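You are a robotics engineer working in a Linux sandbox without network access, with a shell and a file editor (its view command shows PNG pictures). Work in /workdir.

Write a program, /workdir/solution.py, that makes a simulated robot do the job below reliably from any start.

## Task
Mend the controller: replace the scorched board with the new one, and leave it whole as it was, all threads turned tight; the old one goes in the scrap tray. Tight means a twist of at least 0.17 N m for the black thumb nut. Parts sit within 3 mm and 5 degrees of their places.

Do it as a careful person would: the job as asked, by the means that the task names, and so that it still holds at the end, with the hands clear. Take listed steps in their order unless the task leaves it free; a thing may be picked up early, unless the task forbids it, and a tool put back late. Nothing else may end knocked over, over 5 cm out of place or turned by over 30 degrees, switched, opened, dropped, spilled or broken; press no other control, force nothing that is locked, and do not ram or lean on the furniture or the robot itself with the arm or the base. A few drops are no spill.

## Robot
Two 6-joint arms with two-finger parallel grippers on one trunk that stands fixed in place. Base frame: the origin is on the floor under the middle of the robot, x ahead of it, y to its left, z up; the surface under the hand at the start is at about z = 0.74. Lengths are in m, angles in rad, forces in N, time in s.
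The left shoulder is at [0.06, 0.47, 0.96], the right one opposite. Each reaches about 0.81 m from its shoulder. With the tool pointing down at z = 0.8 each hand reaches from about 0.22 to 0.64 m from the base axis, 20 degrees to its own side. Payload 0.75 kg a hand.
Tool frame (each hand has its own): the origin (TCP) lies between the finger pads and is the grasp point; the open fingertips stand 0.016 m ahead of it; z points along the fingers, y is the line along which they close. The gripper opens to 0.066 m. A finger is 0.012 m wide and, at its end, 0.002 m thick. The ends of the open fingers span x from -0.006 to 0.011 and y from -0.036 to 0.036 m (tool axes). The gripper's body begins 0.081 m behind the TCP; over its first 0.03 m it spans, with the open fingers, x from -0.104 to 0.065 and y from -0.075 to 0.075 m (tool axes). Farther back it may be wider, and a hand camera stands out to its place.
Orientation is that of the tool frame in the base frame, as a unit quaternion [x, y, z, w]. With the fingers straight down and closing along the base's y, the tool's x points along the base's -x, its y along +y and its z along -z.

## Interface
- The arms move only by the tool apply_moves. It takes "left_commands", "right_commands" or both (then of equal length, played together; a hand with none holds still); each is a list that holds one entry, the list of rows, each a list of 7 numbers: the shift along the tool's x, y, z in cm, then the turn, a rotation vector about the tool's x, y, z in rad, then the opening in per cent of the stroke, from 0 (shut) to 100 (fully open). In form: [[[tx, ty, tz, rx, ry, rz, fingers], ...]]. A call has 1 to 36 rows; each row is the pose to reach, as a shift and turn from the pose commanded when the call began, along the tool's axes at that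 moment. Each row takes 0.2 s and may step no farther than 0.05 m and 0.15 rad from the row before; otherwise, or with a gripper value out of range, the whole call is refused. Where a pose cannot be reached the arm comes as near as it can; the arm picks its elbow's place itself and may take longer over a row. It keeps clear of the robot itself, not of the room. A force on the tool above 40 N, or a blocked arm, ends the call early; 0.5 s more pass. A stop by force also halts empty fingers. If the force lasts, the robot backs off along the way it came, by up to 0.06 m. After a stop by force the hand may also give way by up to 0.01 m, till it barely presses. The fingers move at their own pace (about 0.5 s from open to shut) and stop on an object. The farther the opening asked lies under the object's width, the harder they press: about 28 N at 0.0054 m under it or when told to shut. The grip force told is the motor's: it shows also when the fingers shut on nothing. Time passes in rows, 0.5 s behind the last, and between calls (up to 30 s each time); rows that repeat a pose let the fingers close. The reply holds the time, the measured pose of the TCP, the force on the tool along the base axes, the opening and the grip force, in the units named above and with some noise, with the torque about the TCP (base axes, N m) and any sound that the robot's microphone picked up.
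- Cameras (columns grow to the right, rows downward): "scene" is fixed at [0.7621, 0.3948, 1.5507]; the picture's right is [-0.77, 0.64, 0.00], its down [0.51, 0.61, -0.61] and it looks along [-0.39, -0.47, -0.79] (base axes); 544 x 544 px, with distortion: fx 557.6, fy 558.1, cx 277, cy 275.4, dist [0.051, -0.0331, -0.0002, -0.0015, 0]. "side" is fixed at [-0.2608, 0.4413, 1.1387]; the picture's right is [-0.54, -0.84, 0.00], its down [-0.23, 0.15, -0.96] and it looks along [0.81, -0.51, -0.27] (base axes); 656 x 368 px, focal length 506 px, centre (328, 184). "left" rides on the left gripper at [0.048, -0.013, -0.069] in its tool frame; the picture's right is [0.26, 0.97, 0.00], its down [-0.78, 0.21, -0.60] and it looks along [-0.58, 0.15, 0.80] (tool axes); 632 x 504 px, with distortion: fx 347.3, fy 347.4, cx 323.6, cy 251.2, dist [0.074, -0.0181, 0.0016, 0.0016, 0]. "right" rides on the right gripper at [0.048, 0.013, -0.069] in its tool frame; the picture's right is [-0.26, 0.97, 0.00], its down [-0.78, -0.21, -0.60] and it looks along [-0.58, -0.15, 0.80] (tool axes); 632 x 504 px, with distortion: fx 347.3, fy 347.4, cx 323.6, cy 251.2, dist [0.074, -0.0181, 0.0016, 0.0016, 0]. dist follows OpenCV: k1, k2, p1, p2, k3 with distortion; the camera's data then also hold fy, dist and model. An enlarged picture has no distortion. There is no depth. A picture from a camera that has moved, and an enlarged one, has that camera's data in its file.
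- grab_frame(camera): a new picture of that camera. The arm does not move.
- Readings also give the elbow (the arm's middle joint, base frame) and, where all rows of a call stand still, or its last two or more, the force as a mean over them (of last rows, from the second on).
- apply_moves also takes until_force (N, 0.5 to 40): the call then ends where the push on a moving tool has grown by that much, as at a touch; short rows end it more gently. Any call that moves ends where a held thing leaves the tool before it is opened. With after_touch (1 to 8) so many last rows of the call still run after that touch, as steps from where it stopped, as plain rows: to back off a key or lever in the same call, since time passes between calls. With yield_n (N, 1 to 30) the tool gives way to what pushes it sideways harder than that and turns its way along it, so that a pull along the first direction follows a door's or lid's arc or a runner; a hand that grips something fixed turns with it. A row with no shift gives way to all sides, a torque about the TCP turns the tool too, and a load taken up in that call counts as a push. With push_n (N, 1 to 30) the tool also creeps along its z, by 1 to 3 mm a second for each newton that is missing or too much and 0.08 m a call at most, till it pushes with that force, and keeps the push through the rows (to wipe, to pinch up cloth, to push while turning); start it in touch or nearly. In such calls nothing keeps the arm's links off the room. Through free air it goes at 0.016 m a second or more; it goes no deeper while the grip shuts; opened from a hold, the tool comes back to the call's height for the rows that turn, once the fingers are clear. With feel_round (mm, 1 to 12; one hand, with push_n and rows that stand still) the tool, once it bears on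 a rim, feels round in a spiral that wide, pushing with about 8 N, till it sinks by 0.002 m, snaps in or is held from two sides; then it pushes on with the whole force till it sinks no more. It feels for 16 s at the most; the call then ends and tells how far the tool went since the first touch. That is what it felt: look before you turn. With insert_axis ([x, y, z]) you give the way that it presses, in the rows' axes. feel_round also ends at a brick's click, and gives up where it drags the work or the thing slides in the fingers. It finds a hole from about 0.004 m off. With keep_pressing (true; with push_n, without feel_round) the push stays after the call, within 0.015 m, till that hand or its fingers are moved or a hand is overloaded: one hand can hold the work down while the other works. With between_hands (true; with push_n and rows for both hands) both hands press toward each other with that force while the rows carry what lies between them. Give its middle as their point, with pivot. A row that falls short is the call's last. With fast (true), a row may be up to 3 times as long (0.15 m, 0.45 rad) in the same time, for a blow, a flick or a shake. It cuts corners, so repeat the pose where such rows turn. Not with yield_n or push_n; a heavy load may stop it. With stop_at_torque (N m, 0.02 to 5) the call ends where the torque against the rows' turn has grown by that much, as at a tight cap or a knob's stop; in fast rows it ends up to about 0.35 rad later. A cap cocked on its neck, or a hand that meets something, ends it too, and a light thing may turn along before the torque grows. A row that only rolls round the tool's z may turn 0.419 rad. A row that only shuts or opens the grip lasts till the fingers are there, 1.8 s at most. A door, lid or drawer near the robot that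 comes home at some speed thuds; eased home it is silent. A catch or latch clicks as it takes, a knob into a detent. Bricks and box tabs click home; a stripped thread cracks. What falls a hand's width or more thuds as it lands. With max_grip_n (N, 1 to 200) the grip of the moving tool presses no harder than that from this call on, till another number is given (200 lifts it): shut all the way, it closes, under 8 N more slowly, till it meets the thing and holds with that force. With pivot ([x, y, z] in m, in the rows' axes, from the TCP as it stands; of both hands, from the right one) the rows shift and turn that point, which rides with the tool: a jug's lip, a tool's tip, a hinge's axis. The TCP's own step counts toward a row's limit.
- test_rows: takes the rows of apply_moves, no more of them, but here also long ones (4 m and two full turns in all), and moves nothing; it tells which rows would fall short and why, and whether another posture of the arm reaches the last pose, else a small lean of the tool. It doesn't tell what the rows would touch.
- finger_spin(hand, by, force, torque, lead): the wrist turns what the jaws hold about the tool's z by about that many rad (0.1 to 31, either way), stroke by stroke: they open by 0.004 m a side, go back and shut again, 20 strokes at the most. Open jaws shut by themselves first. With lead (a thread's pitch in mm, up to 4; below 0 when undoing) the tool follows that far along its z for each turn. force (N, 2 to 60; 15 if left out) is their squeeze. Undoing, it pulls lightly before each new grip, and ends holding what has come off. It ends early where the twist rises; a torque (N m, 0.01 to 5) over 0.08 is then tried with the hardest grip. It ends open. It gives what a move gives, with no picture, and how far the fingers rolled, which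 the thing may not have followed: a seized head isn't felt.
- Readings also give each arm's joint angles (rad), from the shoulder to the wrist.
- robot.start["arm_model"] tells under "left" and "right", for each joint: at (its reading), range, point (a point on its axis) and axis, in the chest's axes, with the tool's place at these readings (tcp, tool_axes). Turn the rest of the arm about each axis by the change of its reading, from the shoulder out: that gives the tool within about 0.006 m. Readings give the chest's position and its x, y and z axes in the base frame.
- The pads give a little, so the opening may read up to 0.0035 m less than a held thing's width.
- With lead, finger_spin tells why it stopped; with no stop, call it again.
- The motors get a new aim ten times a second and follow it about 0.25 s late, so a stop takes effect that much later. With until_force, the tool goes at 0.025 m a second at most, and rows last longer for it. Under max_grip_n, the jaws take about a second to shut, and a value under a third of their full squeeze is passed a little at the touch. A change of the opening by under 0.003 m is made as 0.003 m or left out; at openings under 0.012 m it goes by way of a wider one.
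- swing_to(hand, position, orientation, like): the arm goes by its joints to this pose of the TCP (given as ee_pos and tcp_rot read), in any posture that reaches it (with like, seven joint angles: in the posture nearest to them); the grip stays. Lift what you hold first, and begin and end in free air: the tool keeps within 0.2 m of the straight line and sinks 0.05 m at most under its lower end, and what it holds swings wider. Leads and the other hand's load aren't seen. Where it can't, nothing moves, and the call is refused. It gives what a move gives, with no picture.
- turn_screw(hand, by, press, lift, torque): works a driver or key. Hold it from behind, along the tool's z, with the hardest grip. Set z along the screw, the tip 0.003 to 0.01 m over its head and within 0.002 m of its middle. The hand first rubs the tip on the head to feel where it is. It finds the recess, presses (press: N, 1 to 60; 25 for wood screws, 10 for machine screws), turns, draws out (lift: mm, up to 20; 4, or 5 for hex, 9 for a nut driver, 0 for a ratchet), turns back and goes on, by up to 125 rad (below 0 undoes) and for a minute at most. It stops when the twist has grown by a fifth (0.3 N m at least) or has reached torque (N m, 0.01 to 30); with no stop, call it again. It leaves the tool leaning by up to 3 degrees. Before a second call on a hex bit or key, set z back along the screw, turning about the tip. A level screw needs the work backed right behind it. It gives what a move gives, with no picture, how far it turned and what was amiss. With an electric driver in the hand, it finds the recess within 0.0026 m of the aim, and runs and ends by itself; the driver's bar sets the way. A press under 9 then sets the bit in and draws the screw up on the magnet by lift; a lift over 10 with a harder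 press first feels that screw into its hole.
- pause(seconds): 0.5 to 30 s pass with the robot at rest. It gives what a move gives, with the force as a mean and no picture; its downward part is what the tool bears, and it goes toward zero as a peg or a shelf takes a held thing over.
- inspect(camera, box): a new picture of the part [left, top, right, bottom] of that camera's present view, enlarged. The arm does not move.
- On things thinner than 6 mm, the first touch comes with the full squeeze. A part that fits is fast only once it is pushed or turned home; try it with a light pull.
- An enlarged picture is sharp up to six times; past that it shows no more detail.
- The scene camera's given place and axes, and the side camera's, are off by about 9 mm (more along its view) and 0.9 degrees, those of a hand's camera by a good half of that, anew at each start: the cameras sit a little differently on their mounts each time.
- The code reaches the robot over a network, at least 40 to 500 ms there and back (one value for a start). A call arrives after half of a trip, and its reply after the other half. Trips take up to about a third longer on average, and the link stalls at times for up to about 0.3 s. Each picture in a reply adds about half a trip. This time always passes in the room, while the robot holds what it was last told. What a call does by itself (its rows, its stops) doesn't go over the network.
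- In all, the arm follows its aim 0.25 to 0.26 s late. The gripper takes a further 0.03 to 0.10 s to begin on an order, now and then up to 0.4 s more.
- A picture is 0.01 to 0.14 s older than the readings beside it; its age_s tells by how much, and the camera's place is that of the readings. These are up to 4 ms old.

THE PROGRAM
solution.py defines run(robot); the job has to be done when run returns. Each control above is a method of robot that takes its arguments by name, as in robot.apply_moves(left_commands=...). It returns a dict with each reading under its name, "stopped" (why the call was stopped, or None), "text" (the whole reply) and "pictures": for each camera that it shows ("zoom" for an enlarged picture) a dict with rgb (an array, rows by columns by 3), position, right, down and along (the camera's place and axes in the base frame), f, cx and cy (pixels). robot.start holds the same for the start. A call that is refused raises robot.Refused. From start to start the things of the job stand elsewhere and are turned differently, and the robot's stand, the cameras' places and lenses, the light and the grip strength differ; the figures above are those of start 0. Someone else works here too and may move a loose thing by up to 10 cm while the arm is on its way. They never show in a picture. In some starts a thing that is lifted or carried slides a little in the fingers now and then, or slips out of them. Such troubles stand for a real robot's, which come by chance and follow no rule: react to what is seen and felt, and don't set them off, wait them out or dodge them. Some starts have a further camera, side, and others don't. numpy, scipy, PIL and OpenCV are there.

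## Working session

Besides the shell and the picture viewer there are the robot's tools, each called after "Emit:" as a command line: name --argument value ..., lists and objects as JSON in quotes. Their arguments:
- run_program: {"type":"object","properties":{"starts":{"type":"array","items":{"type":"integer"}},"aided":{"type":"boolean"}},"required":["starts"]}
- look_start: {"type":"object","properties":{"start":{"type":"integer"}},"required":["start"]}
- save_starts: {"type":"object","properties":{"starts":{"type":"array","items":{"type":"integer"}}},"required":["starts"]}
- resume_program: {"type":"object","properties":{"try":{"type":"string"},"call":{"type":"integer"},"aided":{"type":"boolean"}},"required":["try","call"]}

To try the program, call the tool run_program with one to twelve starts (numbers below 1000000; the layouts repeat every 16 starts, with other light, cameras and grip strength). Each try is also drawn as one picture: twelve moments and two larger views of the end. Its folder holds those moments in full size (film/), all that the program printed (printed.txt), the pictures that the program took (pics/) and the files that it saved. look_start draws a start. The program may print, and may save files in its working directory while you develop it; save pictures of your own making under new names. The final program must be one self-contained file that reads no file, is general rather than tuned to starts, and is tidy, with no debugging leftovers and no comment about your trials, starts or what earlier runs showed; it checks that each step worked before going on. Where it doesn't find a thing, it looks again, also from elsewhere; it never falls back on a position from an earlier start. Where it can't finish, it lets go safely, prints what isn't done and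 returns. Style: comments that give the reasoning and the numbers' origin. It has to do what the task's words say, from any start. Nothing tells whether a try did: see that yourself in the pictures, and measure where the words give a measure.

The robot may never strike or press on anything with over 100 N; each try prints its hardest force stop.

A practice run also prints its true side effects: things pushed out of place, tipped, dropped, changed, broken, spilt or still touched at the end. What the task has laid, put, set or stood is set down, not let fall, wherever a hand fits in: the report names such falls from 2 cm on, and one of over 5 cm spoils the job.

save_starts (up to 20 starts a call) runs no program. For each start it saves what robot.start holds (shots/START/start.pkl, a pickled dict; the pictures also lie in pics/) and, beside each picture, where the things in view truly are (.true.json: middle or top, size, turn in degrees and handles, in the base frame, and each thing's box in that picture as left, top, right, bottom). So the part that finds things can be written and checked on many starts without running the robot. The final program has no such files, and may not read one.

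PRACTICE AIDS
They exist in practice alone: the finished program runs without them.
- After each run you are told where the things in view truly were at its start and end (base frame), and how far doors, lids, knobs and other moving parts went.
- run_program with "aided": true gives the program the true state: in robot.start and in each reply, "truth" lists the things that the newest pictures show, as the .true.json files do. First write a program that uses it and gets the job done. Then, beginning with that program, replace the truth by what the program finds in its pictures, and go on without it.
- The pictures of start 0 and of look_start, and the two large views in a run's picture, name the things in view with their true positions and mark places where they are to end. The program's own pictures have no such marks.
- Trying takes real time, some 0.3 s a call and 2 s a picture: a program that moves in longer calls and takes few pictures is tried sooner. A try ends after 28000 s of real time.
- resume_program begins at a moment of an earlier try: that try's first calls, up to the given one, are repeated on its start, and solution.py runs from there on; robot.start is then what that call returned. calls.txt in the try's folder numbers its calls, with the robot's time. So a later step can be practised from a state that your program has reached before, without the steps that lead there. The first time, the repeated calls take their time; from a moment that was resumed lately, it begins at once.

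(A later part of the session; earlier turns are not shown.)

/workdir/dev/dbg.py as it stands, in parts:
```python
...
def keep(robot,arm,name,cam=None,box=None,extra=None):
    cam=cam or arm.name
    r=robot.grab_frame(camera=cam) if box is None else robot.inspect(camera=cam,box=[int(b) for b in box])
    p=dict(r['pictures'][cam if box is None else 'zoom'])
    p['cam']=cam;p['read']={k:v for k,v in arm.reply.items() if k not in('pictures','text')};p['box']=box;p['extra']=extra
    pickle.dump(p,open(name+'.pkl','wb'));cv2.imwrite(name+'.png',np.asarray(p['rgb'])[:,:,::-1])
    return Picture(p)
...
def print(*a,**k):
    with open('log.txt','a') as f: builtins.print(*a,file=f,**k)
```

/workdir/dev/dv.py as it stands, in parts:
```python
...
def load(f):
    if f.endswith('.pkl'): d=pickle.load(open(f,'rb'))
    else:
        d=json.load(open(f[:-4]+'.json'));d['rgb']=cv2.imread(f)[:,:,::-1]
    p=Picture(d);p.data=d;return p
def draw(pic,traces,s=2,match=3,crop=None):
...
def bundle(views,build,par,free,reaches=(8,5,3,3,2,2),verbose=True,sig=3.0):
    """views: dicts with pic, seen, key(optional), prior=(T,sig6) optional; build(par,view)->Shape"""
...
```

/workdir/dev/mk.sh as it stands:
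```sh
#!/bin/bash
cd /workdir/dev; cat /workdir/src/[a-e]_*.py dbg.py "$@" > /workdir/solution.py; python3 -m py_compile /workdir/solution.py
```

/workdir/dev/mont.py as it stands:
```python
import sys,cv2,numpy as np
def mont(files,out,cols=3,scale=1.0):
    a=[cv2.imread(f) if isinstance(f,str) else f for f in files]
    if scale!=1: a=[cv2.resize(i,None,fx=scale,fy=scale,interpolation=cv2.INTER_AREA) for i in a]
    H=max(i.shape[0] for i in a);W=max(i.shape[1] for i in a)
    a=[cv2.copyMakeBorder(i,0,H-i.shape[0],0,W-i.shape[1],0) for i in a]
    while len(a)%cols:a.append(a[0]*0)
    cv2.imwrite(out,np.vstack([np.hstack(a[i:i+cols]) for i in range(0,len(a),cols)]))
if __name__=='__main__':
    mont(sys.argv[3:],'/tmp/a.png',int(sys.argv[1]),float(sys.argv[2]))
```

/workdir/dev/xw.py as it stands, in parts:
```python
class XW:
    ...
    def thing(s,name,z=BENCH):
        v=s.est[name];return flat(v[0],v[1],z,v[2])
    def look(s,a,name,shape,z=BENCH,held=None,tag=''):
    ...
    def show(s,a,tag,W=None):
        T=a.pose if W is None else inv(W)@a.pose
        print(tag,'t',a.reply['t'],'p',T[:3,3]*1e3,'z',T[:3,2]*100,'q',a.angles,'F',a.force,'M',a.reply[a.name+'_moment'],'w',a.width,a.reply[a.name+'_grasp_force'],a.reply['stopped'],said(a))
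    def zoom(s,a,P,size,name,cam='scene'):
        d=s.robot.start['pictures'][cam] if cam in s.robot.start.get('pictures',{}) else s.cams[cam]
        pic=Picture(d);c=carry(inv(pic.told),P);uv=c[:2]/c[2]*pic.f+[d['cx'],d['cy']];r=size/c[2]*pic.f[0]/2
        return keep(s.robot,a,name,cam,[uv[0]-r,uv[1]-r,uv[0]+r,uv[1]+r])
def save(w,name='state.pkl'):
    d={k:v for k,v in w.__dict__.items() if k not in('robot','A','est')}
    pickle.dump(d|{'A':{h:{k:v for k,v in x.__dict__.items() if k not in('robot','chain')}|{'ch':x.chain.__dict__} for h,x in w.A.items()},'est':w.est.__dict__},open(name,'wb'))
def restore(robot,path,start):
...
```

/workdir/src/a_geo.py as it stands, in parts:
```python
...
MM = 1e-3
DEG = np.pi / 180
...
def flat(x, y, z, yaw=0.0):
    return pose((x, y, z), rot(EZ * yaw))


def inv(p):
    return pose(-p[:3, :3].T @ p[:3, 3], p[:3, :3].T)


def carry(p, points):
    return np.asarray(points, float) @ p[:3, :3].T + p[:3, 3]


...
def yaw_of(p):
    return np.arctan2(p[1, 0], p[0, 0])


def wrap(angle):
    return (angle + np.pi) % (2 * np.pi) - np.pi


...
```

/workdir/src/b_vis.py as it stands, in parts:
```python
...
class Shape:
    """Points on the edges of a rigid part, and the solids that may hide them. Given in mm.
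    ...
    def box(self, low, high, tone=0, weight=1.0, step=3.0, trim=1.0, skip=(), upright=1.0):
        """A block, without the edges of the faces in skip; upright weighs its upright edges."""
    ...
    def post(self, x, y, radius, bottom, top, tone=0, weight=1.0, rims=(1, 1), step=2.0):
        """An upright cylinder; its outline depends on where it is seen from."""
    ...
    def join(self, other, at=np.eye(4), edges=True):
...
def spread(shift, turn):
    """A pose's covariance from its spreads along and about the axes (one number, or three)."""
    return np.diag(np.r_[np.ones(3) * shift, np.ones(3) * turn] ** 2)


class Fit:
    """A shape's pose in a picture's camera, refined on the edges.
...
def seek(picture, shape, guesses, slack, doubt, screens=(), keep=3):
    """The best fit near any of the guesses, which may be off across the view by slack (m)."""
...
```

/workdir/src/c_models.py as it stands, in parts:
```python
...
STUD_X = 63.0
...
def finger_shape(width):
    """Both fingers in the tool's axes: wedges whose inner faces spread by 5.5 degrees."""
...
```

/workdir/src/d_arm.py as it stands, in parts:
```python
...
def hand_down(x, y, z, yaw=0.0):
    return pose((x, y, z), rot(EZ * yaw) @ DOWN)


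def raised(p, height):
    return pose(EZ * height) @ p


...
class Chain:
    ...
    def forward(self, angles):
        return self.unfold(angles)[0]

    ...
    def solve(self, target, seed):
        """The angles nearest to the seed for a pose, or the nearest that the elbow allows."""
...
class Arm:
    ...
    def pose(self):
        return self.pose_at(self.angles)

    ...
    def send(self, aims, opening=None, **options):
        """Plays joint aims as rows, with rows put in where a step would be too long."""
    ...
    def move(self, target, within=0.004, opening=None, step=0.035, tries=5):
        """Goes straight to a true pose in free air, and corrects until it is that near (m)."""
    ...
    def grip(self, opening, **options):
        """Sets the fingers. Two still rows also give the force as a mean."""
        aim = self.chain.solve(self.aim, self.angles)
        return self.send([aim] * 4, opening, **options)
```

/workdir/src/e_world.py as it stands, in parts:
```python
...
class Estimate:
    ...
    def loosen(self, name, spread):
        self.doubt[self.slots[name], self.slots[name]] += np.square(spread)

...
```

View /tmp/a.png

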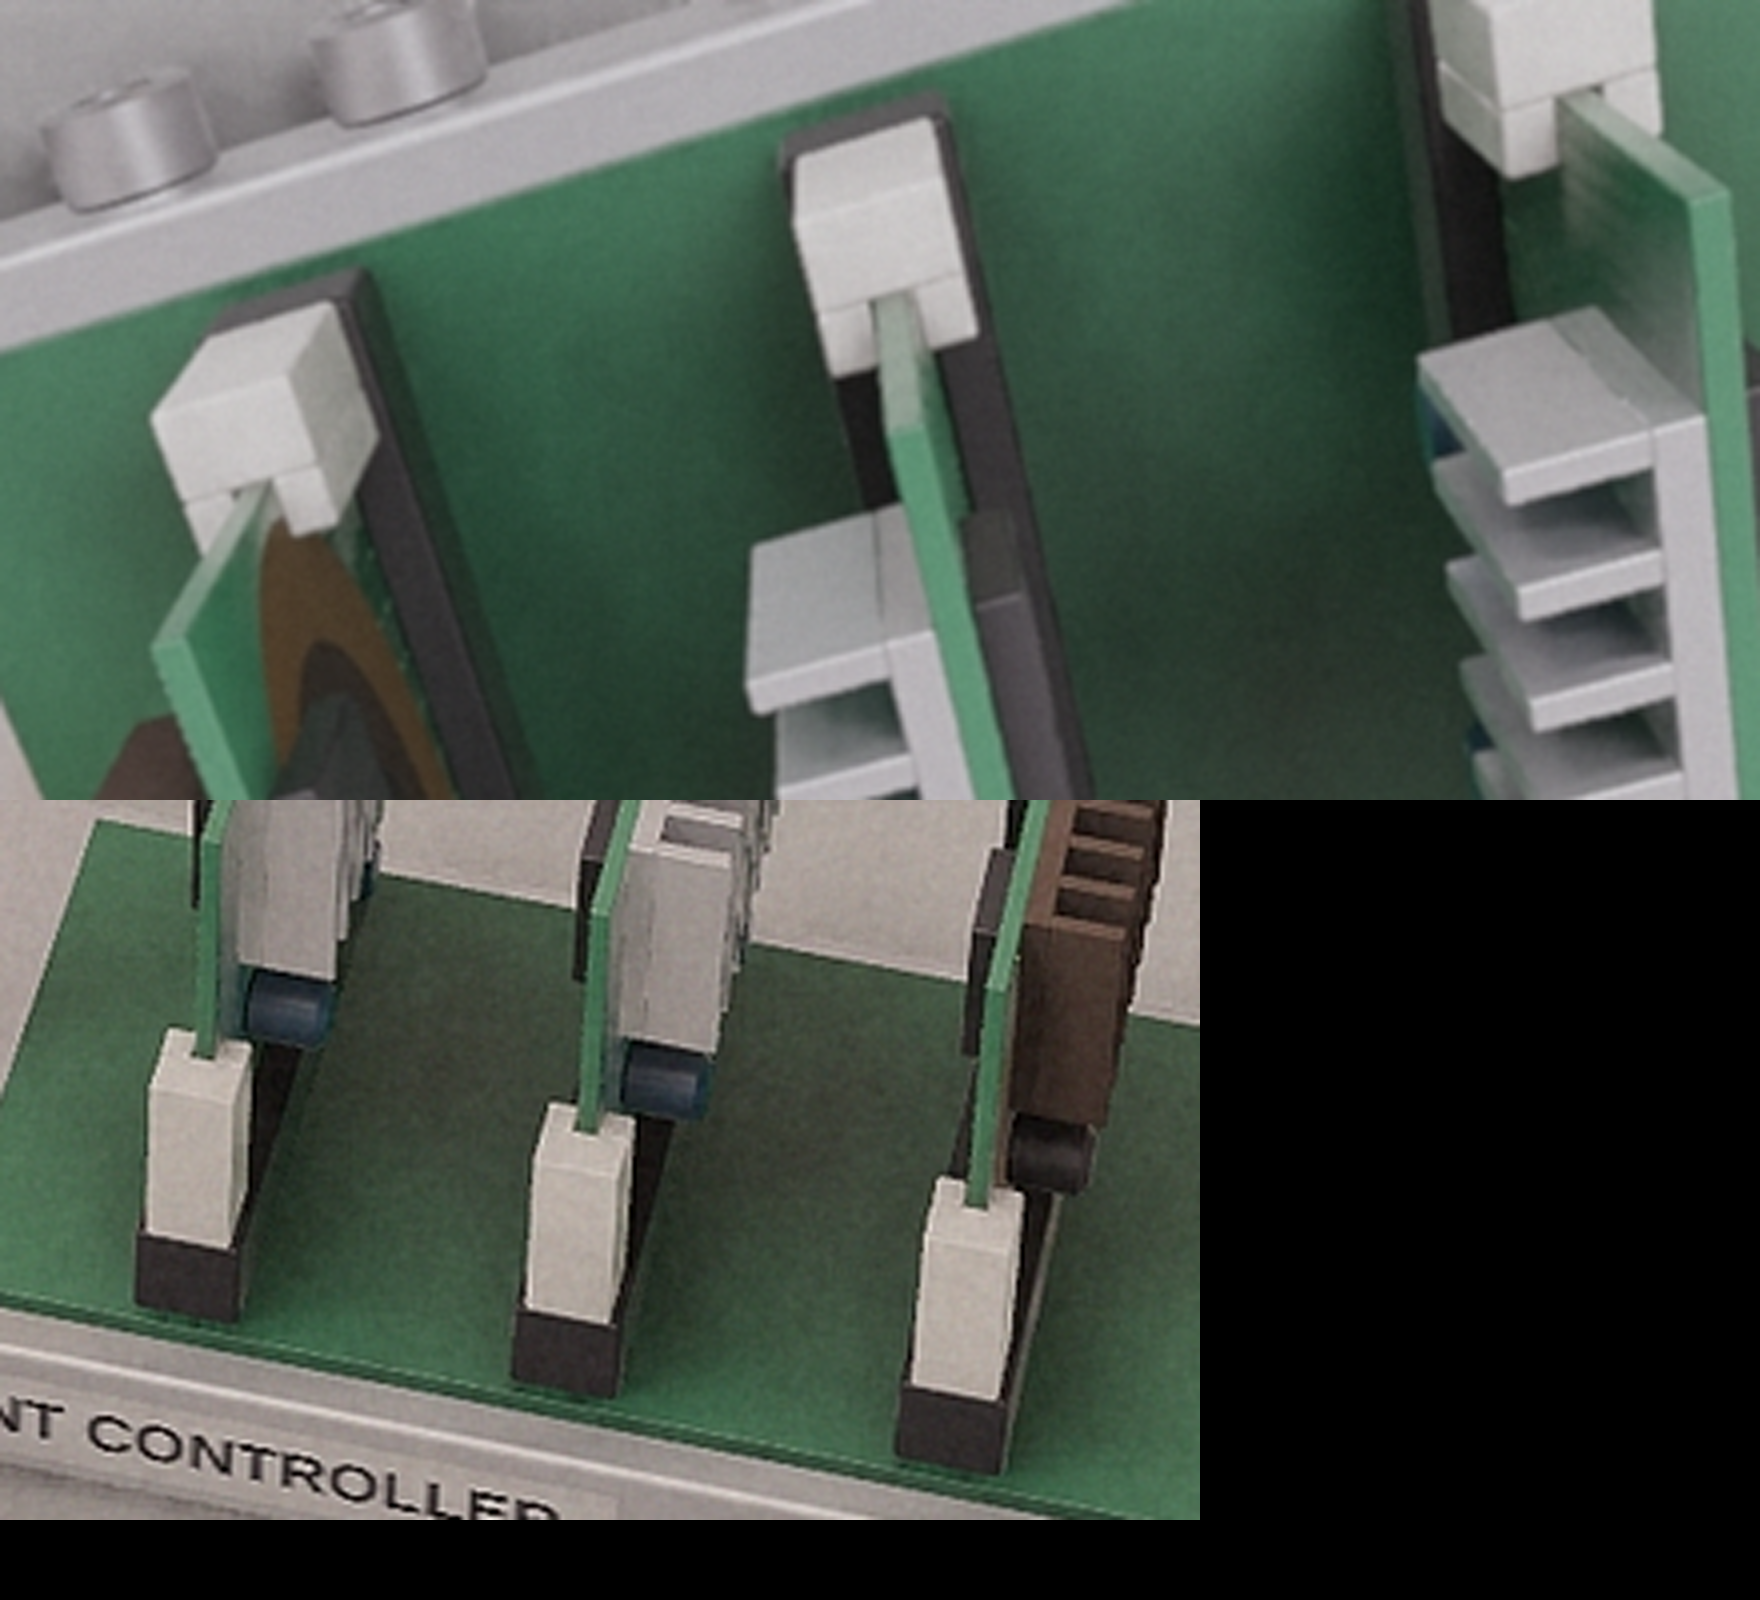

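```bash
cd /workdir/dev; cat > m9.py <<'E'
from dv import *
R='../runs/009_start5/'
def board(p,tone=1):
    s=Shape()
    s.box((-p['bt'],-p['bw'],p['b0']),(p['bt'],p['bw'],p['b1']),0,step=2)
    s.box((p['bt'],-p['hw'],p['h0']),(p['hb'],p['hw'],p['h1']),tone,step=2,skip=('-x','+x'))
    for k in range(-3,4):
        y=k*(p['hw']-p['ft'])/3
        s.box((p['hb'],y-p['ft'],p['h0']),(p['hx'],y+p['ft'],p['h1']),tone,step=2,skip=('-x','-z'),trim=0.5)
    for sd in(-1,1):
        s.box((-p['cx'],sd*p['cy']-p['cw'],p['c0']),(-p['bt'],sd*p['cy']+p['cw'],p['c1']),-1,step=2)
    return s
def build(p,v):
    s=Shape()
    s.box((-76,-33,0),(76,33,14),trim=3,weight=0.5,upright=0)
    s.box((-p['mx'],-p['my'],14),(p['mx'],p['my'],p['mz']),-1,skip=('-z',),upright=0)
    for sd in(-1,1):
        s.post(63*sd,0,p['pr'],14,p['pz'],0,rims=(1,0))
        s.post(63*sd,0,p['sr'],p['pz'],p['sz'],0,rims=(0,1))
    for k in(-1,0,1):
        x=k*p['pitch']+p['x0']
        s.box((x-p['kx'],-p['ky'],p['mz']),(x+p['kx'],p['ky'],p['kz']),-1,step=2)
        for sd in(-1,1):
            s.box((x-p['gx'],sd*p['gy']-p['gw'],p['kz']),(x+p['gx'],sd*p['gy']+p['gw'],p['gz']),1,step=1.5,trim=0.7)
        s.join(board(p,1 if k<1 else 0),pose(((x+p['dx%d'%(k+1)])*MM,p['dy%d'%(k+1)]*MM,0)))
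    return s
par=dict(bt=0.8,bw=23,b0=16,b1=66,hw=16,h0=44,h1=64,hb=2.8,hx=9.8,ft=0.6,cx=2.8,cy=10,cw=5,c0=48,c1=60,mx=52,my=28,mz=15.6,pr=4,pz=72,sr=2.5,sz=81,pitch=32,x0=0,kx=4,ky=27,kz=24,gx=3.5,gy=24,gw=3,gz=42,dx0=0,dx1=0,dx2=0,dy0=0,dy1=0,dy2=0)
views=[]
for n in ['in%d'%i for i in range(6)]+['inz%d'%i for i in range(6)]:
    pic=load(R+n+'.pkl');e=pic.data['extra']
    g=e['eye']@inv(e['pose'])@e['W']
    if 'z' in n:
        p0=load(R+n.replace('z','')+'.pkl');g=inv(pic.told)@p0.told@[v for v in views if v['name']==n.replace('z','')][0]['seen']
    else: g=Fit(pic,build(par,None),g,spread(0.002,0.02),Shape().join(finger_shape(0.066),e['eye']).solids).seen
    views.append(dict(pic=pic,seen=g,name=n,screens=Shape().join(finger_shape(0.066),e['eye']).solids))
W=e['W']
for n in('z_in','z_in2'):
    pic=load(R+n+'.pkl')
    f=seek(pic,build(par,None),[inv(pic.told)@W@flat(0,0,0,a*DEG) for a in(-2,0,2)],0.03,spread(0.01,0.02))
    print(f.share);views.append(dict(pic=pic,seen=f.seen,name=n))
free=[k for k in par if k not in('b0','x0')]
par=bundle(views[6:],build,par,free,reaches=(12,10,8,6,5,4,3,3))
pickle.dump((par,[v['seen'] for v in views]),open('/tmp/in.pkl','wb'))
mont([draw(v['pic'],v['trace'],s=1) for v in views[6:]],'/tmp/a.png',3)
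E
time python3 m9.py
```

```text
0.4435639323195545
0.47146842505706316
bt=0.99(0.01) bw=22.94(0.01) b1=66.59(0.04) hw=15.10(0.01) h0=44.64(0.09) h1=65.38(0.04) hb=2.80(3.00) hx=8.66(0.01) ft=0.71(0.00) cx=3.47(0.01) cy=10.15(0.01) cw=4.92(0.01) c0=49.15(0.07) c1=62.78(0.05) mx=53.22(0.03) my=28.56(0.01) mz=15.23(0.04) pr=4.31(0.01) pz=72.00(3.00) sr=2.54(0.02) sz=81.07(0.06) pitch=31.87(0.01) kx=4.32(0.01) ky=27.81(0.02) kz=24.47(0.04) gx=3.56(0.01) gy=24.09(0.01) gw=3.55(0.01) gz=41.19(0.04) dx0=0.05(0.02) dx1=0.11(0.01) dx2=0.20(0.02) dy0=-0.11(0.01) dy1=-0.06(0.01) dy2=0.01(0.01)
[[0.55 0.45 0.57 0.35 0.37 0.41 0.63 0.74]
 [0.77 0.78 0.77 0.88 0.88 0.9  0.65 0.62]]
real	0m48.168s
user	0m54.486s
sys	0m0.364s
```

View /tmp/a.png

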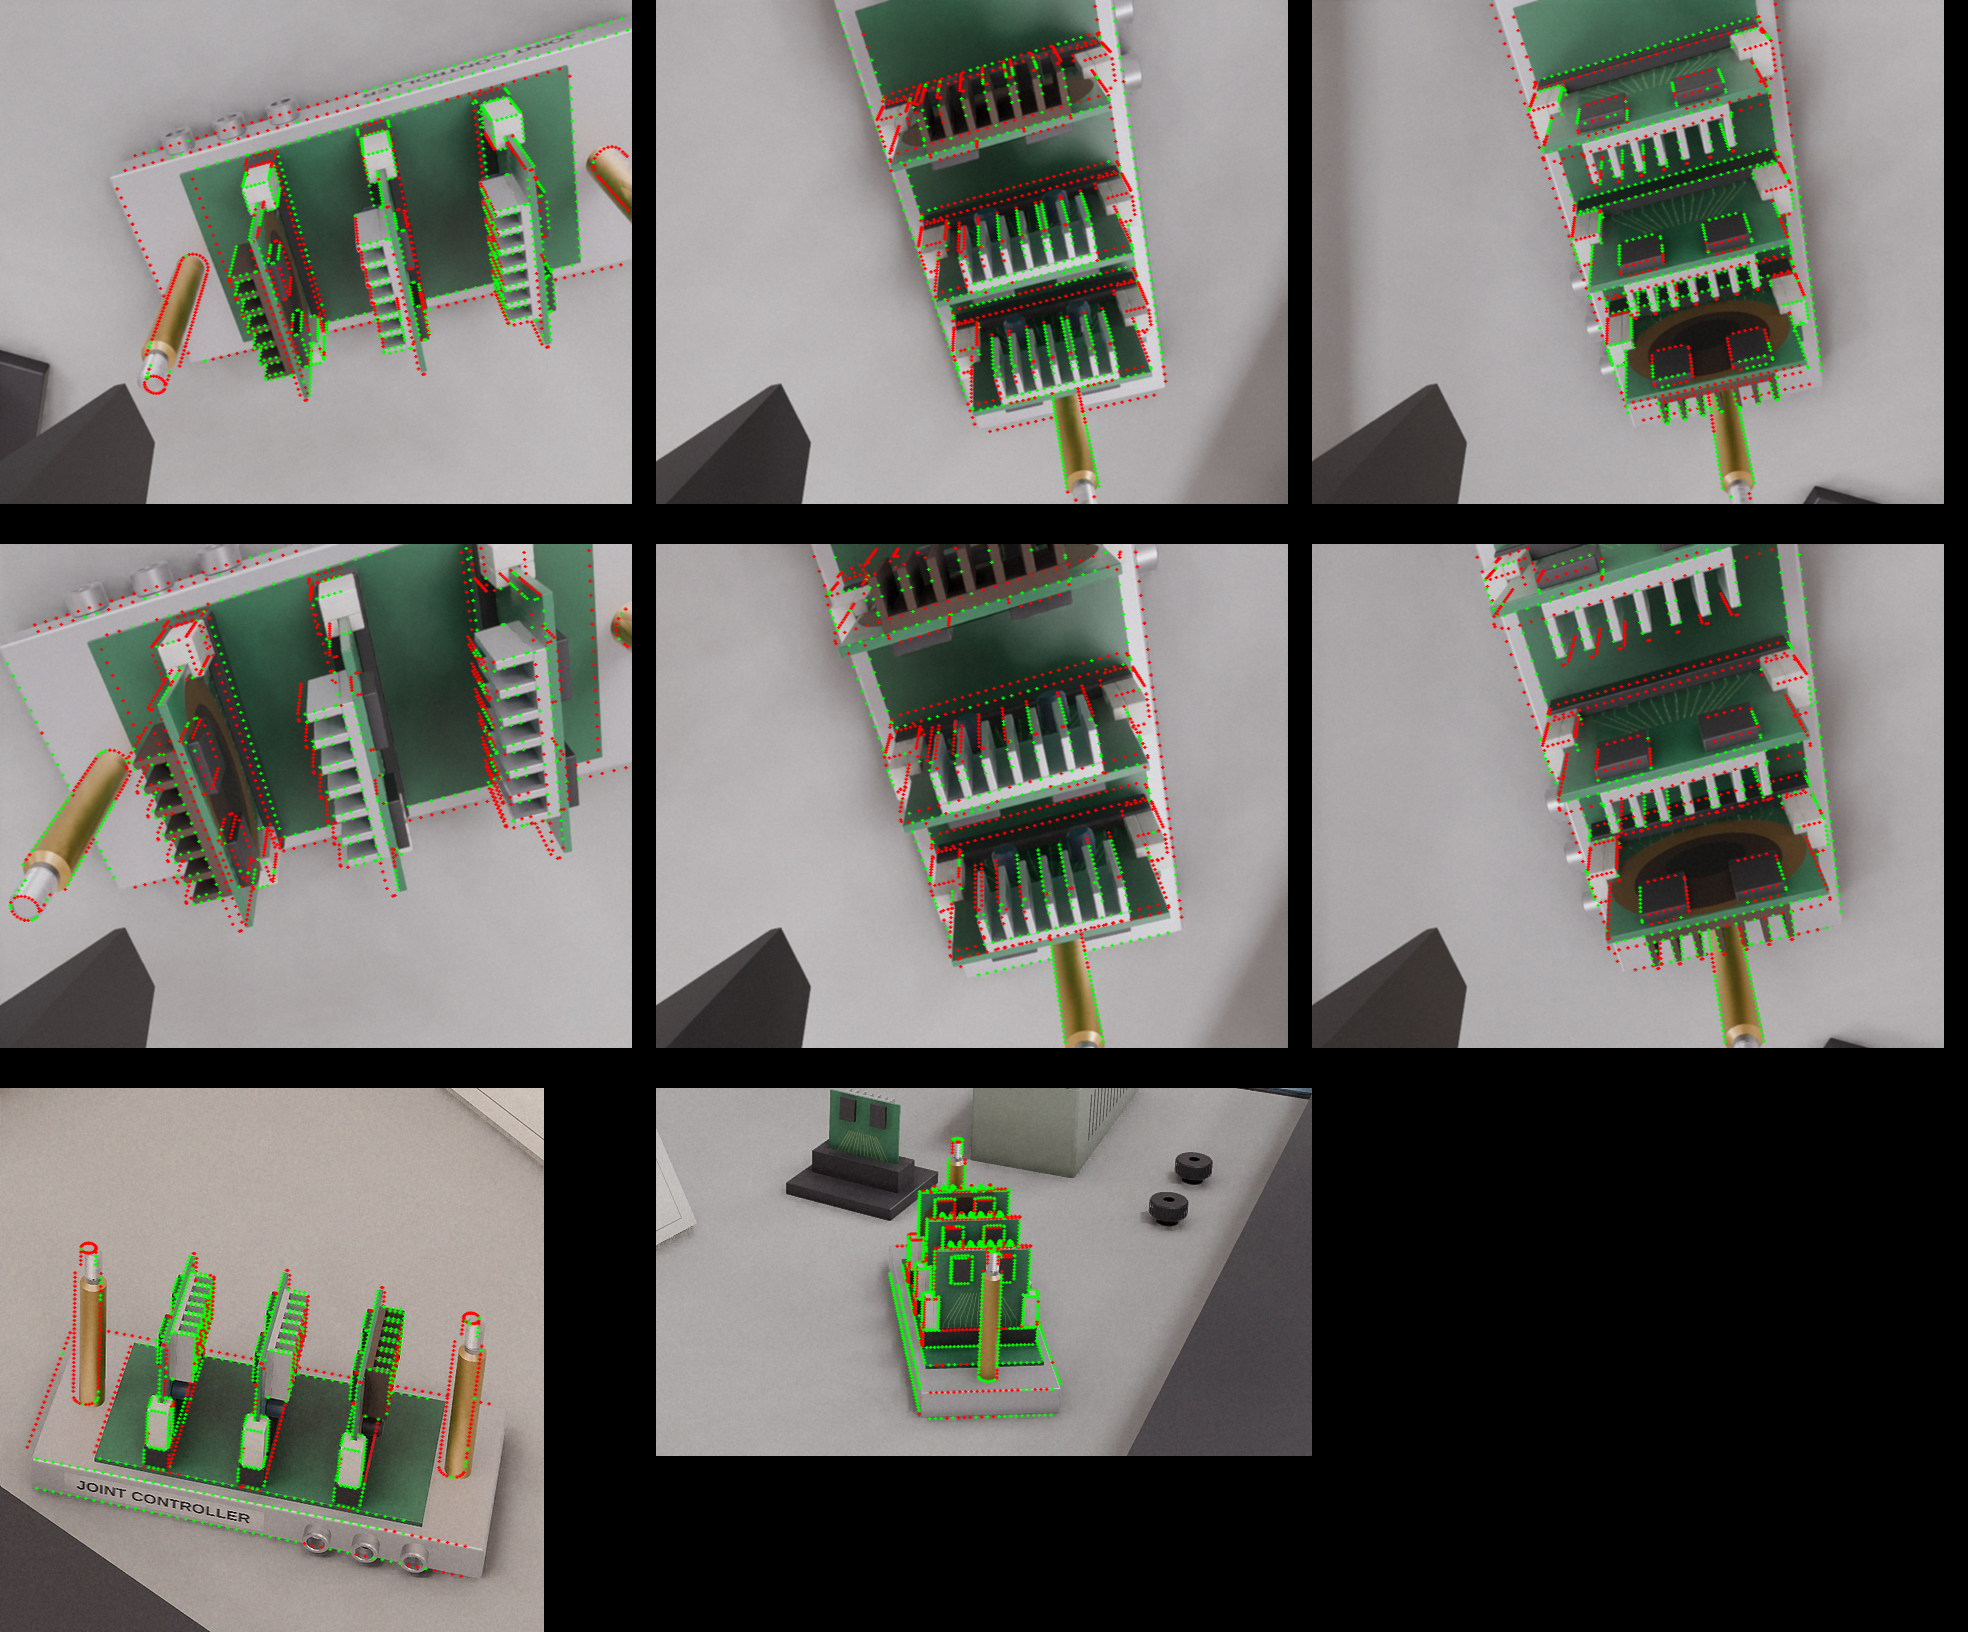

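```bash
cd /workdir/dev; python3 - <<'E'
s=open('m9.py').read()
s=s.replace("x0=0,","x0=-2,").replace("hw=16,","hw=15.1,").replace("hx=9.8","hx=9.2").replace("cx=2.8","cx=3.3").replace("my=28,","my=28.5,").replace("ky=27,","ky=27.5,").replace("gw=3,","gw=3.5,").replace("gz=42","gz=41")
s=s.replace("name=n,screens=Shape().join(finger_shape(0.066),e['eye']).solids","name=n,screens=Shape().join(finger_shape(0.066),inv(pic.told)@load(R+n.replace('z','')+'.pkl').told@e['eye']).solids")
s=s.replace("if k not in('b0','x0')","if k not in('b0','dx1','hb','pz')")
open('m9.py','w').write(s)
E
time python3 m9.py
```

```text
0.4701156182637664
0.5709554140127389
bt=0.77(0.00) bw=23.01(0.01) b1=66.69(0.04) hw=15.13(0.01) h0=45.89(0.09) h1=66.57(0.04) hx=9.03(0.01) ft=0.77(0.00) cx=2.89(0.01) cy=10.11(0.01) cw=4.89(0.01) c0=50.43(0.06) c1=64.19(0.04) mx=55.08(0.02) my=28.54(0.01) mz=16.36(0.03) pr=4.32(0.01) sr=2.54(0.02) sz=81.32(0.05) pitch=32.08(0.01) x0=-2.12(0.01) kx=4.39(0.01) ky=27.35(0.01) kz=25.38(0.04) gx=3.51(0.01) gy=24.08(0.01) gw=3.52(0.01) gz=42.38(0.04) dx0=-0.79(0.01) dx2=-0.04(0.01) dy0=0.05(0.01) dy1=0.04(0.01) dy2=0.06(0.01)
[[0.68 0.76 0.75 0.69 0.77 0.73 0.68 0.78]
 [0.63 0.47 0.55 0.54 0.5  0.51 0.67 0.59]]
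real	0m49.469s
user	0m55.783s
sys	0m0.362s
```

View /tmp/a.png

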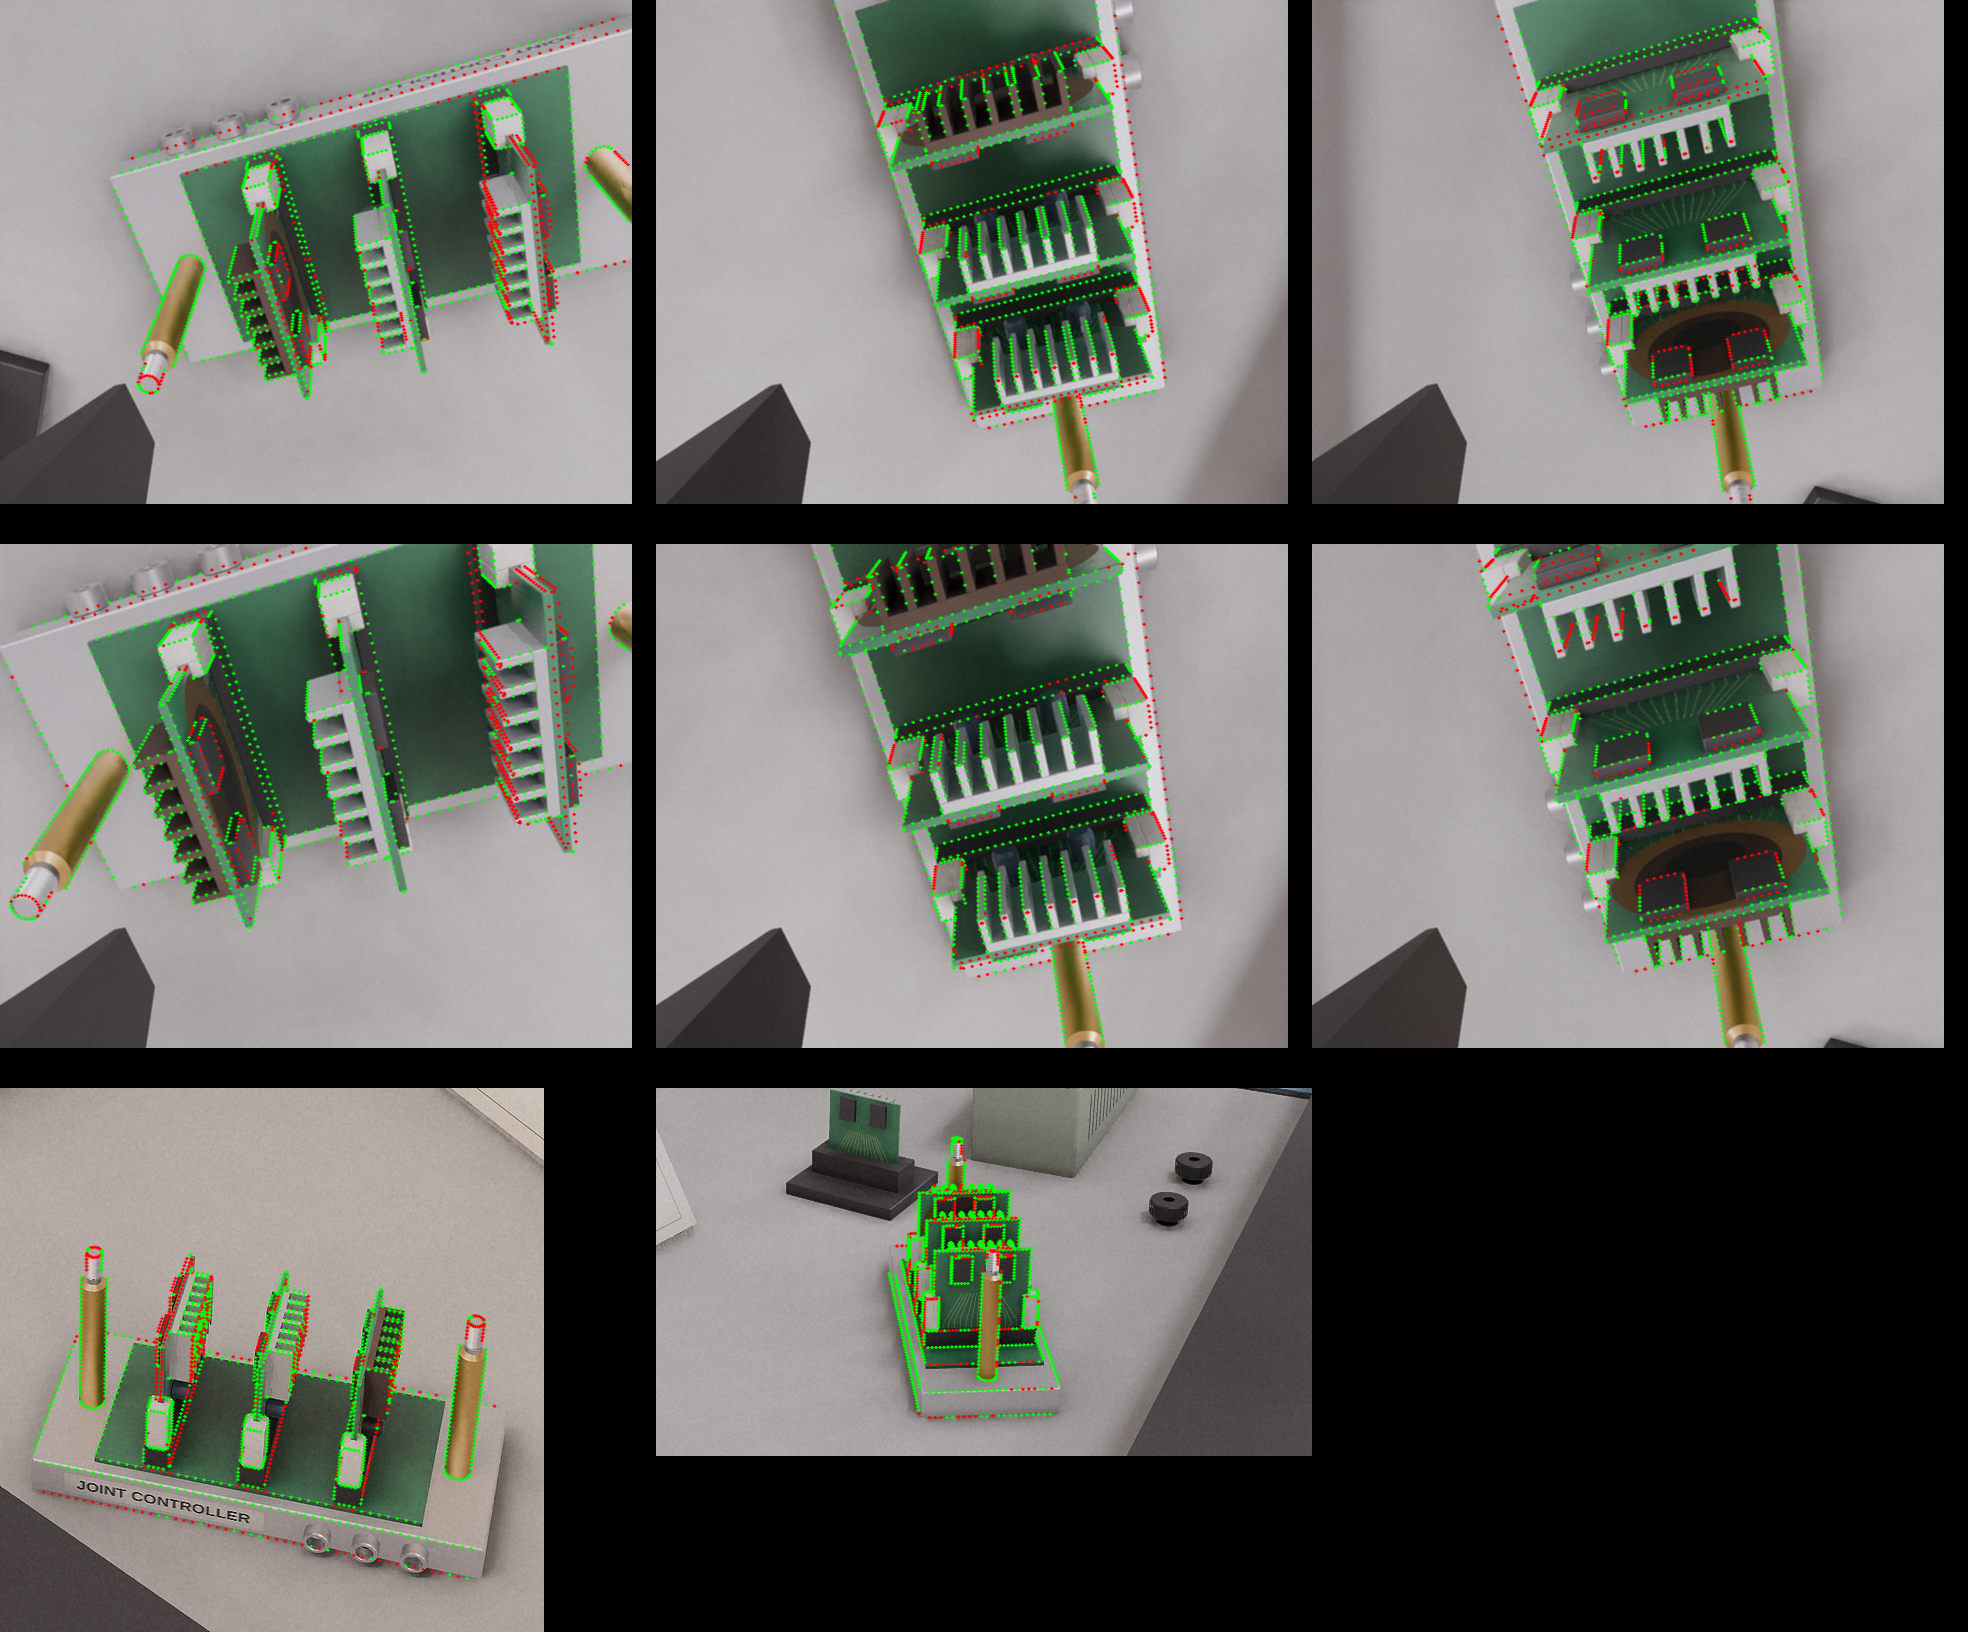

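```bash
cd /workdir/dev; python3 - <<'E'
s=open('m9.py').read()
s=s.replace("s.box((-76,-33,0),(76,33,14),trim=3,weight=0.5,upright=0)","s.box((-p['px'],-p['py'],p['p0']),(p['px'],p['py'],p['p1']),trim=3,weight=0.5,upright=0)")
s=s.replace("par=dict(bt=0.8","par=dict(px=76,py=33,p0=0,p1=14,bt=0.8").replace("mx=52","mx=55").replace("h0=44,h1=64","h0=45,h1=66").replace("c0=48,c1=60","c0=50,c1=63.5").replace("kz=24,","kz=24.6,").replace("gz=41,","gz=41.6,").replace("cx=3.3","cx=2.8").replace("kx=4,","kx=4.4,").replace("pr=4,","pr=4.3,").replace("ft=0.6","ft=0.75").replace("hx=9.2","hx=9")
s=s.replace("if k not in('b0','dx1','hb','pz')","if k not in('b0','dx1','dx0','dx2','dy0','dy1','dy2','hb','pz','mz')").replace("reaches=(12,10,8,6,5,4,3,3)","reaches=(10,6,4,3,3)")
s=s.replace("mont([draw","if 0:mont([draw")
open('m9.py','w').write(s)
E
time python3 m9.py; cp /workdir/runs/003_start1/pics/004_zoom.png /tmp/a.png
```

```text
0.604464106173336
0.6971985383678441
px=75.62(0.04) py=32.76(0.01) p0=0.20(0.05) p1=13.15(0.04) bt=0.84(0.00) bw=22.96(0.01) b1=65.52(0.03) hw=15.11(0.01) h0=45.01(0.10) h1=65.61(0.03) hx=9.03(0.01) ft=0.76(0.00) cx=3.14(0.01) cy=10.04(0.01) cw=4.88(0.01) c0=49.85(0.06) c1=63.52(0.04) mx=54.96(0.02) my=28.48(0.01) pr=4.35(0.01) sr=2.50(0.02) sz=80.35(0.05) pitch=31.95(0.01) x0=-2.01(0.01) kx=4.39(0.01) ky=27.34(0.02) kz=24.62(0.03) gx=3.52(0.01) gy=24.04(0.01) gw=3.49(0.01) gz=41.49(0.03)
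[[0.72 0.74 0.72 0.7  0.73 0.75 0.73 0.75]
 [0.52 0.52 0.56 0.53 0.56 0.52 0.57 0.62]]
real	0m31.961s
user	0m35.440s
sys	0m0.396s
```

View /tmp/a.png

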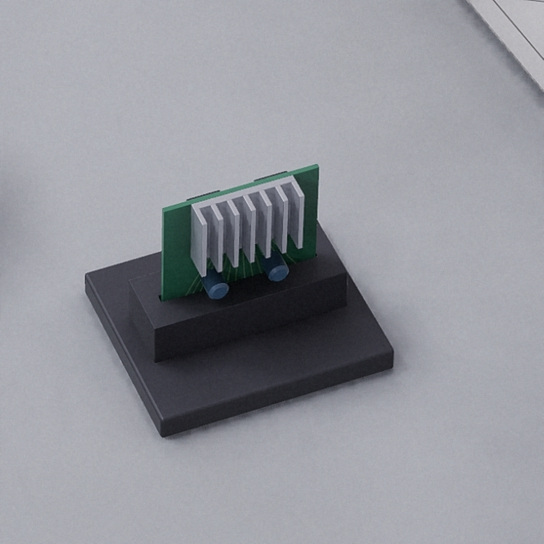

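```bash
cd /workdir; cat >> src/c_models.py <<'E'


SLOTS = (-34.0, -2.0, 30.0)
SLOT_FLOOR, GUIDE_TOP, STUD_TOP = 15.6, 41.6, 80.5
BOARD_HEIGHT, BOARD_FRONT, BOARD_BACK = 50.0, 9.0, -3.1


def board_shape(sink=1):
    """A board on its edge, with the heat sink toward +x; sink is that one's tone."""
    shape = Shape()
    shape.box((-0.8, -23, 0), (0.8, 23, BOARD_HEIGHT), step=2)
    shape.box((0.8, -15.1, 29.5), (2.8, 15.1, BOARD_HEIGHT), sink, step=2, skip=("-x", "+x"))
    for y in 4.78 * np.arange(-3, 4):
        shape.box((2.8, y - 0.76, 29.5), (BOARD_FRONT, y + 0.76, BOARD_HEIGHT), sink, 0.5,
                  skip=("-x", "-z"), trim=0.5)
    for y in (-10, 10):
        shape.box((BOARD_BACK, y - 4.9, 34.2), (-0.8, y + 4.9, 47.9), -1, 0.5, skip=("+x",))
    return shape


def slot_place(slot):
    return pose(np.array([SLOTS[slot], 0, SLOT_FLOOR]) * MM)


def base_shape(boards):
    """The open controller; boards gives the tone of the heat sink in each slot that is filled."""
    shape = Shape()
    shape.box((-75.7, -32.8, 0), (75.7, 32.8, 13.4), weight=0.3, trim=3, upright=0)
    shape.box((-55, -28.5, 14), (55, 28.5, SLOT_FLOOR), -1, skip=("-z",), upright=0)
    for side in (-1, 1):
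        shape.post(STUD_X * side, 0, 4.35, 14, 71, rims=(1, 0))
        shape.post(STUD_X * side, 0, 2.5, 73, STUD_TOP, weight=0.5, rims=(0, 0))
    for slot, x in enumerate(SLOTS):
        shape.box((x - 4.4, -27.4, SLOT_FLOOR), (x + 4.4, 27.4, 24.6), -1, 0.5)
        for y in (-24.05, 24.05):
            shape.box((x - 3.5, y - 3.5, 24.6), (x + 3.5, y + 3.5, GUIDE_TOP), 1, step=1.5, trim=0.7)
        if slot in boards:
            shape.join(board_shape(boards[slot]), slot_place(slot))
    return shape
E
cat > dev/e7.py <<'E'
def run(robot):
    w=restore(robot,'/workdir/runs/009_start5/state.pkl',5);a=w.A['right'];b=w.A['left']
    full=base_shape({0:1,1:1,2:0})
    def at(z,dx=0):
        W=w.thing('ctl');return hand_down(*carry(W,(0.033+dx,0.0,z)),wrap(yaw_of(W)+np.pi/2))
    w.est.loosen('ctl',[0.002,0.002,0.02])
    a.move(at(0.13),0.004,opening=0.024);w.look(a,'ctl',full)
    a.move(at(0.095),0.001);w.look(a,'ctl',full)
    a.move(at(0.064),0.0007);w.look(a,'ctl',full);W=w.thing('ctl');w.show(a,'at',W)
    a.grip(0,max_grip_n=200);w.show(a,'grip',W);keep(robot,a,'g0',extra=dict(eye=a.eye,pose=a.pose,W=W))
    save(w,'s0.pkl')
    q0=a.chain.solve(a.aim,a.angles);T0=a.chain.forward(q0)
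    for k in range(1,16):
        q=a.chain.solve(raised(T0,0.002*k),q0);a.send([q]*3);w.show(a,'pull %d'%k,W)
        if k%3==0: w.zoom(a,carry(W,(0,0,0.04)),0.18,'z%d'%k)
    a.move(at(0.11),0.002);keep(robot,a,'g1',extra=dict(eye=a.eye,pose=a.pose,W=W));w.zoom(a,carry(W,(0,0,0.06)),0.18,'zz');w.zoom(a,carry(W,(0,0,0.06)),0.18,'zs','side')
    save(w)
E
dev/mk.sh xw.py e7.py
```

```text
(no output)
```

Emit:
resume_program --try "009_start5" --call 229

```text
start 5: the program ran to its end; ended at 476 s after 41 calls; force stops 0; side effects: dr old is still touched; picture: runs/010_start5/film.png
truly, at the start (base frame, m): controller base middle [0.311, -0.047, 0.78], turned -66.0 degrees; fan hood middle [0.311, -0.047, 0.791], turned -66.0 degrees; board middle [0.425, -0.197, 0.773], turned -97.0 degrees; black thumb nut middle [0.285, 0.011, 0.821], turned -66.0 degrees; black thumb nut middle [0.336, -0.105, 0.821], turned -66.0 degrees; scrap top [0.395, 0.23, 0.744], turned -90.0 degrees; scrap tray middle [0.395, 0.23, 0.754], turned -90.0 degrees; card rest middle [0.425, -0.194, 0.751], turned -97.0 degrees; controller leaflet middle [0.635, 0.075, 0.873], turned -105.0 degrees
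truly, at the end (base frame, m): controller base middle [0.31, -0.056, 0.824], turned -63.0 degrees; fan hood middle [0.348, -0.334, 0.777], turned -90.0 degrees; board middle [0.296, -0.029, 0.824], turned -63.0 degrees; board middle [0.311, -0.057, 0.825], turned -63.0 degrees; board middle [0.425, -0.197, 0.773], turned -97.0 degrees; black thumb nut middle [0.25, -0.224, 0.747], turned 19.0 degrees; black thumb nut middle [0.25, -0.284, 0.747], turned 18.0 degrees; scorched board middle [0.326, -0.086, 0.825], turned -63.0 degrees; scrap top [0.395, 0.23, 0.744], turned -90.0 degrees; card rest middle [0.425, -0.194, 0.751], turned -97.0 degrees; label middle [0.393, 0.6, 0.815], turned -90.0 degrees; scrap tray middle [0.395, 0.23, 0.754], turned -90.0 degrees; label feeder middle [0.426, 0.6, 0.777], turned -90.0 degrees; controller leaflet middle [0.635, 0.075, 0.873], turned -105.0 degrees; mailer right inner wall middle [0.307, 0.753, 0.741], turned to 0.0 degrees (shut 90.0, open 0.0)
truly, parts that move: mailer right inner wall turns from 90 (shut) to 0 (open) degrees: 0 at the start, 0 to 0 on the way, 0 at the end
```

```bash
cd /workdir; dev/lastlog 220
```

```text
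runs/010_start5/
look 30 ctl share 0.82 987 inn [-0.4   0.14  1.3  -0.23  0.03  0.12]
look 31 ctl share 0.82 878 inn [-0.04 -0.07  0.18 -0.22 -0.04  0.02]
look 32 ctl share 0.84 612 inn [-0.16 -0.03 -0.31 -0.23 -0.03 -0.15]
at t 442.7 p [33.04 -0.13 63.69] z [   0.01   -0.03 -100.  ] q [0.95 0.6  1.57 0.04 0.97 0.47] F [ 2.   0.4 -0.4] M [-0.07, 0.01, 0.02] w 0.024 0.1 None []
grip t 445.0 p [32.95 -0.08 63.89] z [   0.01   -0.03 -100.  ] q [0.95 0.6  1.57 0.04 0.98 0.47] F [-0.51 -0.83  0.03] M [0.07, -0.16, 0.01] w 0.0109 32.6 None []
pull 1 t 446.6 p [33.1  -0.49 63.98] z [  -0.03   -0.22 -100.  ] q [0.95 0.6  1.57 0.04 0.98 0.47] F [-0.29  0.12 -0.1 ] M [0.11, -0.19, -0.03] w 0.0109 32.8 None []
pull 2 t 447.9 p [33.28 -1.25 64.08] z [  -0.07   -0.42 -100.  ] q [0.95 0.6  1.57 0.04 0.98 0.47] F [ 0.28  1.03 -0.59] M [0.13, -0.15, -0.08] w 0.0109 33.4 None []
pull 3 t 449.2 p [34.   -2.12 64.28] z [  0.39  -1.13 -99.99] q [0.95 0.6  1.57 0.04 0.99 0.47] F [-0.6   0.14 -0.68] M [0.2, -0.17, -0.08] w 0.0109 33.5 None []
pull 4 t 450.9 p [34.34 -2.61 64.67] z [  0.51  -1.56 -99.99] q [0.95 0.6  1.57 0.04 0.99 0.47] F [-1.24 -0.91 -1.86] M [0.06, -0.14, -0.07] w 0.0109 33.0 None []
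pull 5 t 452.2 p [34.68 -3.32 65.46] z [  0.62  -2.   -99.98] q [0.95 0.6  1.57 0.05 1.   0.47] F [-1.49 -1.56 -2.6 ] M [-0.06, -0.13, -0.03] w 0.0109 33.7 None []
pull 6 t 453.5 p [35.01 -3.8  65.76] z [  0.77  -2.23 -99.97] q [0.95 0.6  1.57 0.05 1.   0.47] F [-0.54 -0.26 -2.4 ] M [-0.02, -0.14, -0.07] w 0.0109 33.0 None []
pull 7 t 455.1 p [35.61 -4.19 66.38] z [  1.13  -2.51 -99.96] q [0.95 0.6  1.56 0.04 1.01 0.47] F [-0.61 -0.99 -7.2 ] M [-0.04, -0.1, -0.06] w 0.0109 33.3 None []
pull 8 t 456.4 p [35.91 -4.75 66.78] z [  1.44  -2.98 -99.95] q [0.95 0.6  1.56 0.04 1.02 0.47] F [-0.02 -0.38 -7.71] M [-0.06, -0.17, 0.01] w 0.0109 32.9 None []
pull 9 t 457.7 p [36.01 -5.24 67.27] z [  1.4   -3.18 -99.94] q [0.95 0.6  1.56 0.04 1.02 0.47] F [-0.53 -0.19 -7.71] M [-0.04, -0.16, -0.05] w 0.0109 32.9 None []
pull 10 t 459.3 p [36.03 -5.25 67.96] z [  1.36  -3.37 -99.93] q [0.95 0.6  1.56 0.05 1.02 0.47] F [ 0.21  0.63 -8.23] M [-0.04, -0.14, -0.04] w 0.0109 33.5 None []
pull 11 t 460.6 p [36.65 -5.86 68.66] z [  1.67  -3.85 -99.91] q [0.95 0.6  1.56 0.05 1.03 0.47] F [ 0.09  0.34 -8.43] M [-0.08, -0.15, -0.02] w 0.0109 33.4 None []
pull 12 t 461.9 p [36.66 -5.85 69.77] z [  1.67  -3.84 -99.91] q [0.95 0.59 1.56 0.05 1.03 0.47] F [-0.32 -0.34 -8.26] M [-0.03, -0.11, -0.03] w 0.0109 33.1 None []
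pull 13 t 463.6 p [36.17 -5.71 70.57] z [  1.68  -3.84 -99.91] q [0.95 0.59 1.56 0.05 1.04 0.47] F [ 0.61  0.91 -8.75] M [-0.05, -0.13, 0.0] w 0.0109 33.4 None []
pull 14 t 465.1 p [36.82 -6.23 71.99] z [  2.04  -4.11 -99.89] q [0.95 0.59 1.55 0.04 1.04 0.47] F [ 0.13  0.36 -9.29] M [-0.04, -0.1, -0.03] w 0.0109 33.4 None []
pull 15 t 466.4 p [36.88 -6.13 75.  ] z [  1.9   -3.87 -99.91] q [0.95 0.58 1.56 0.04 1.05 0.47] F [ 0.81  1.01 -8.85] M [-0.03, -0.14, -0.01] w 0.0109 33.1 None []
```

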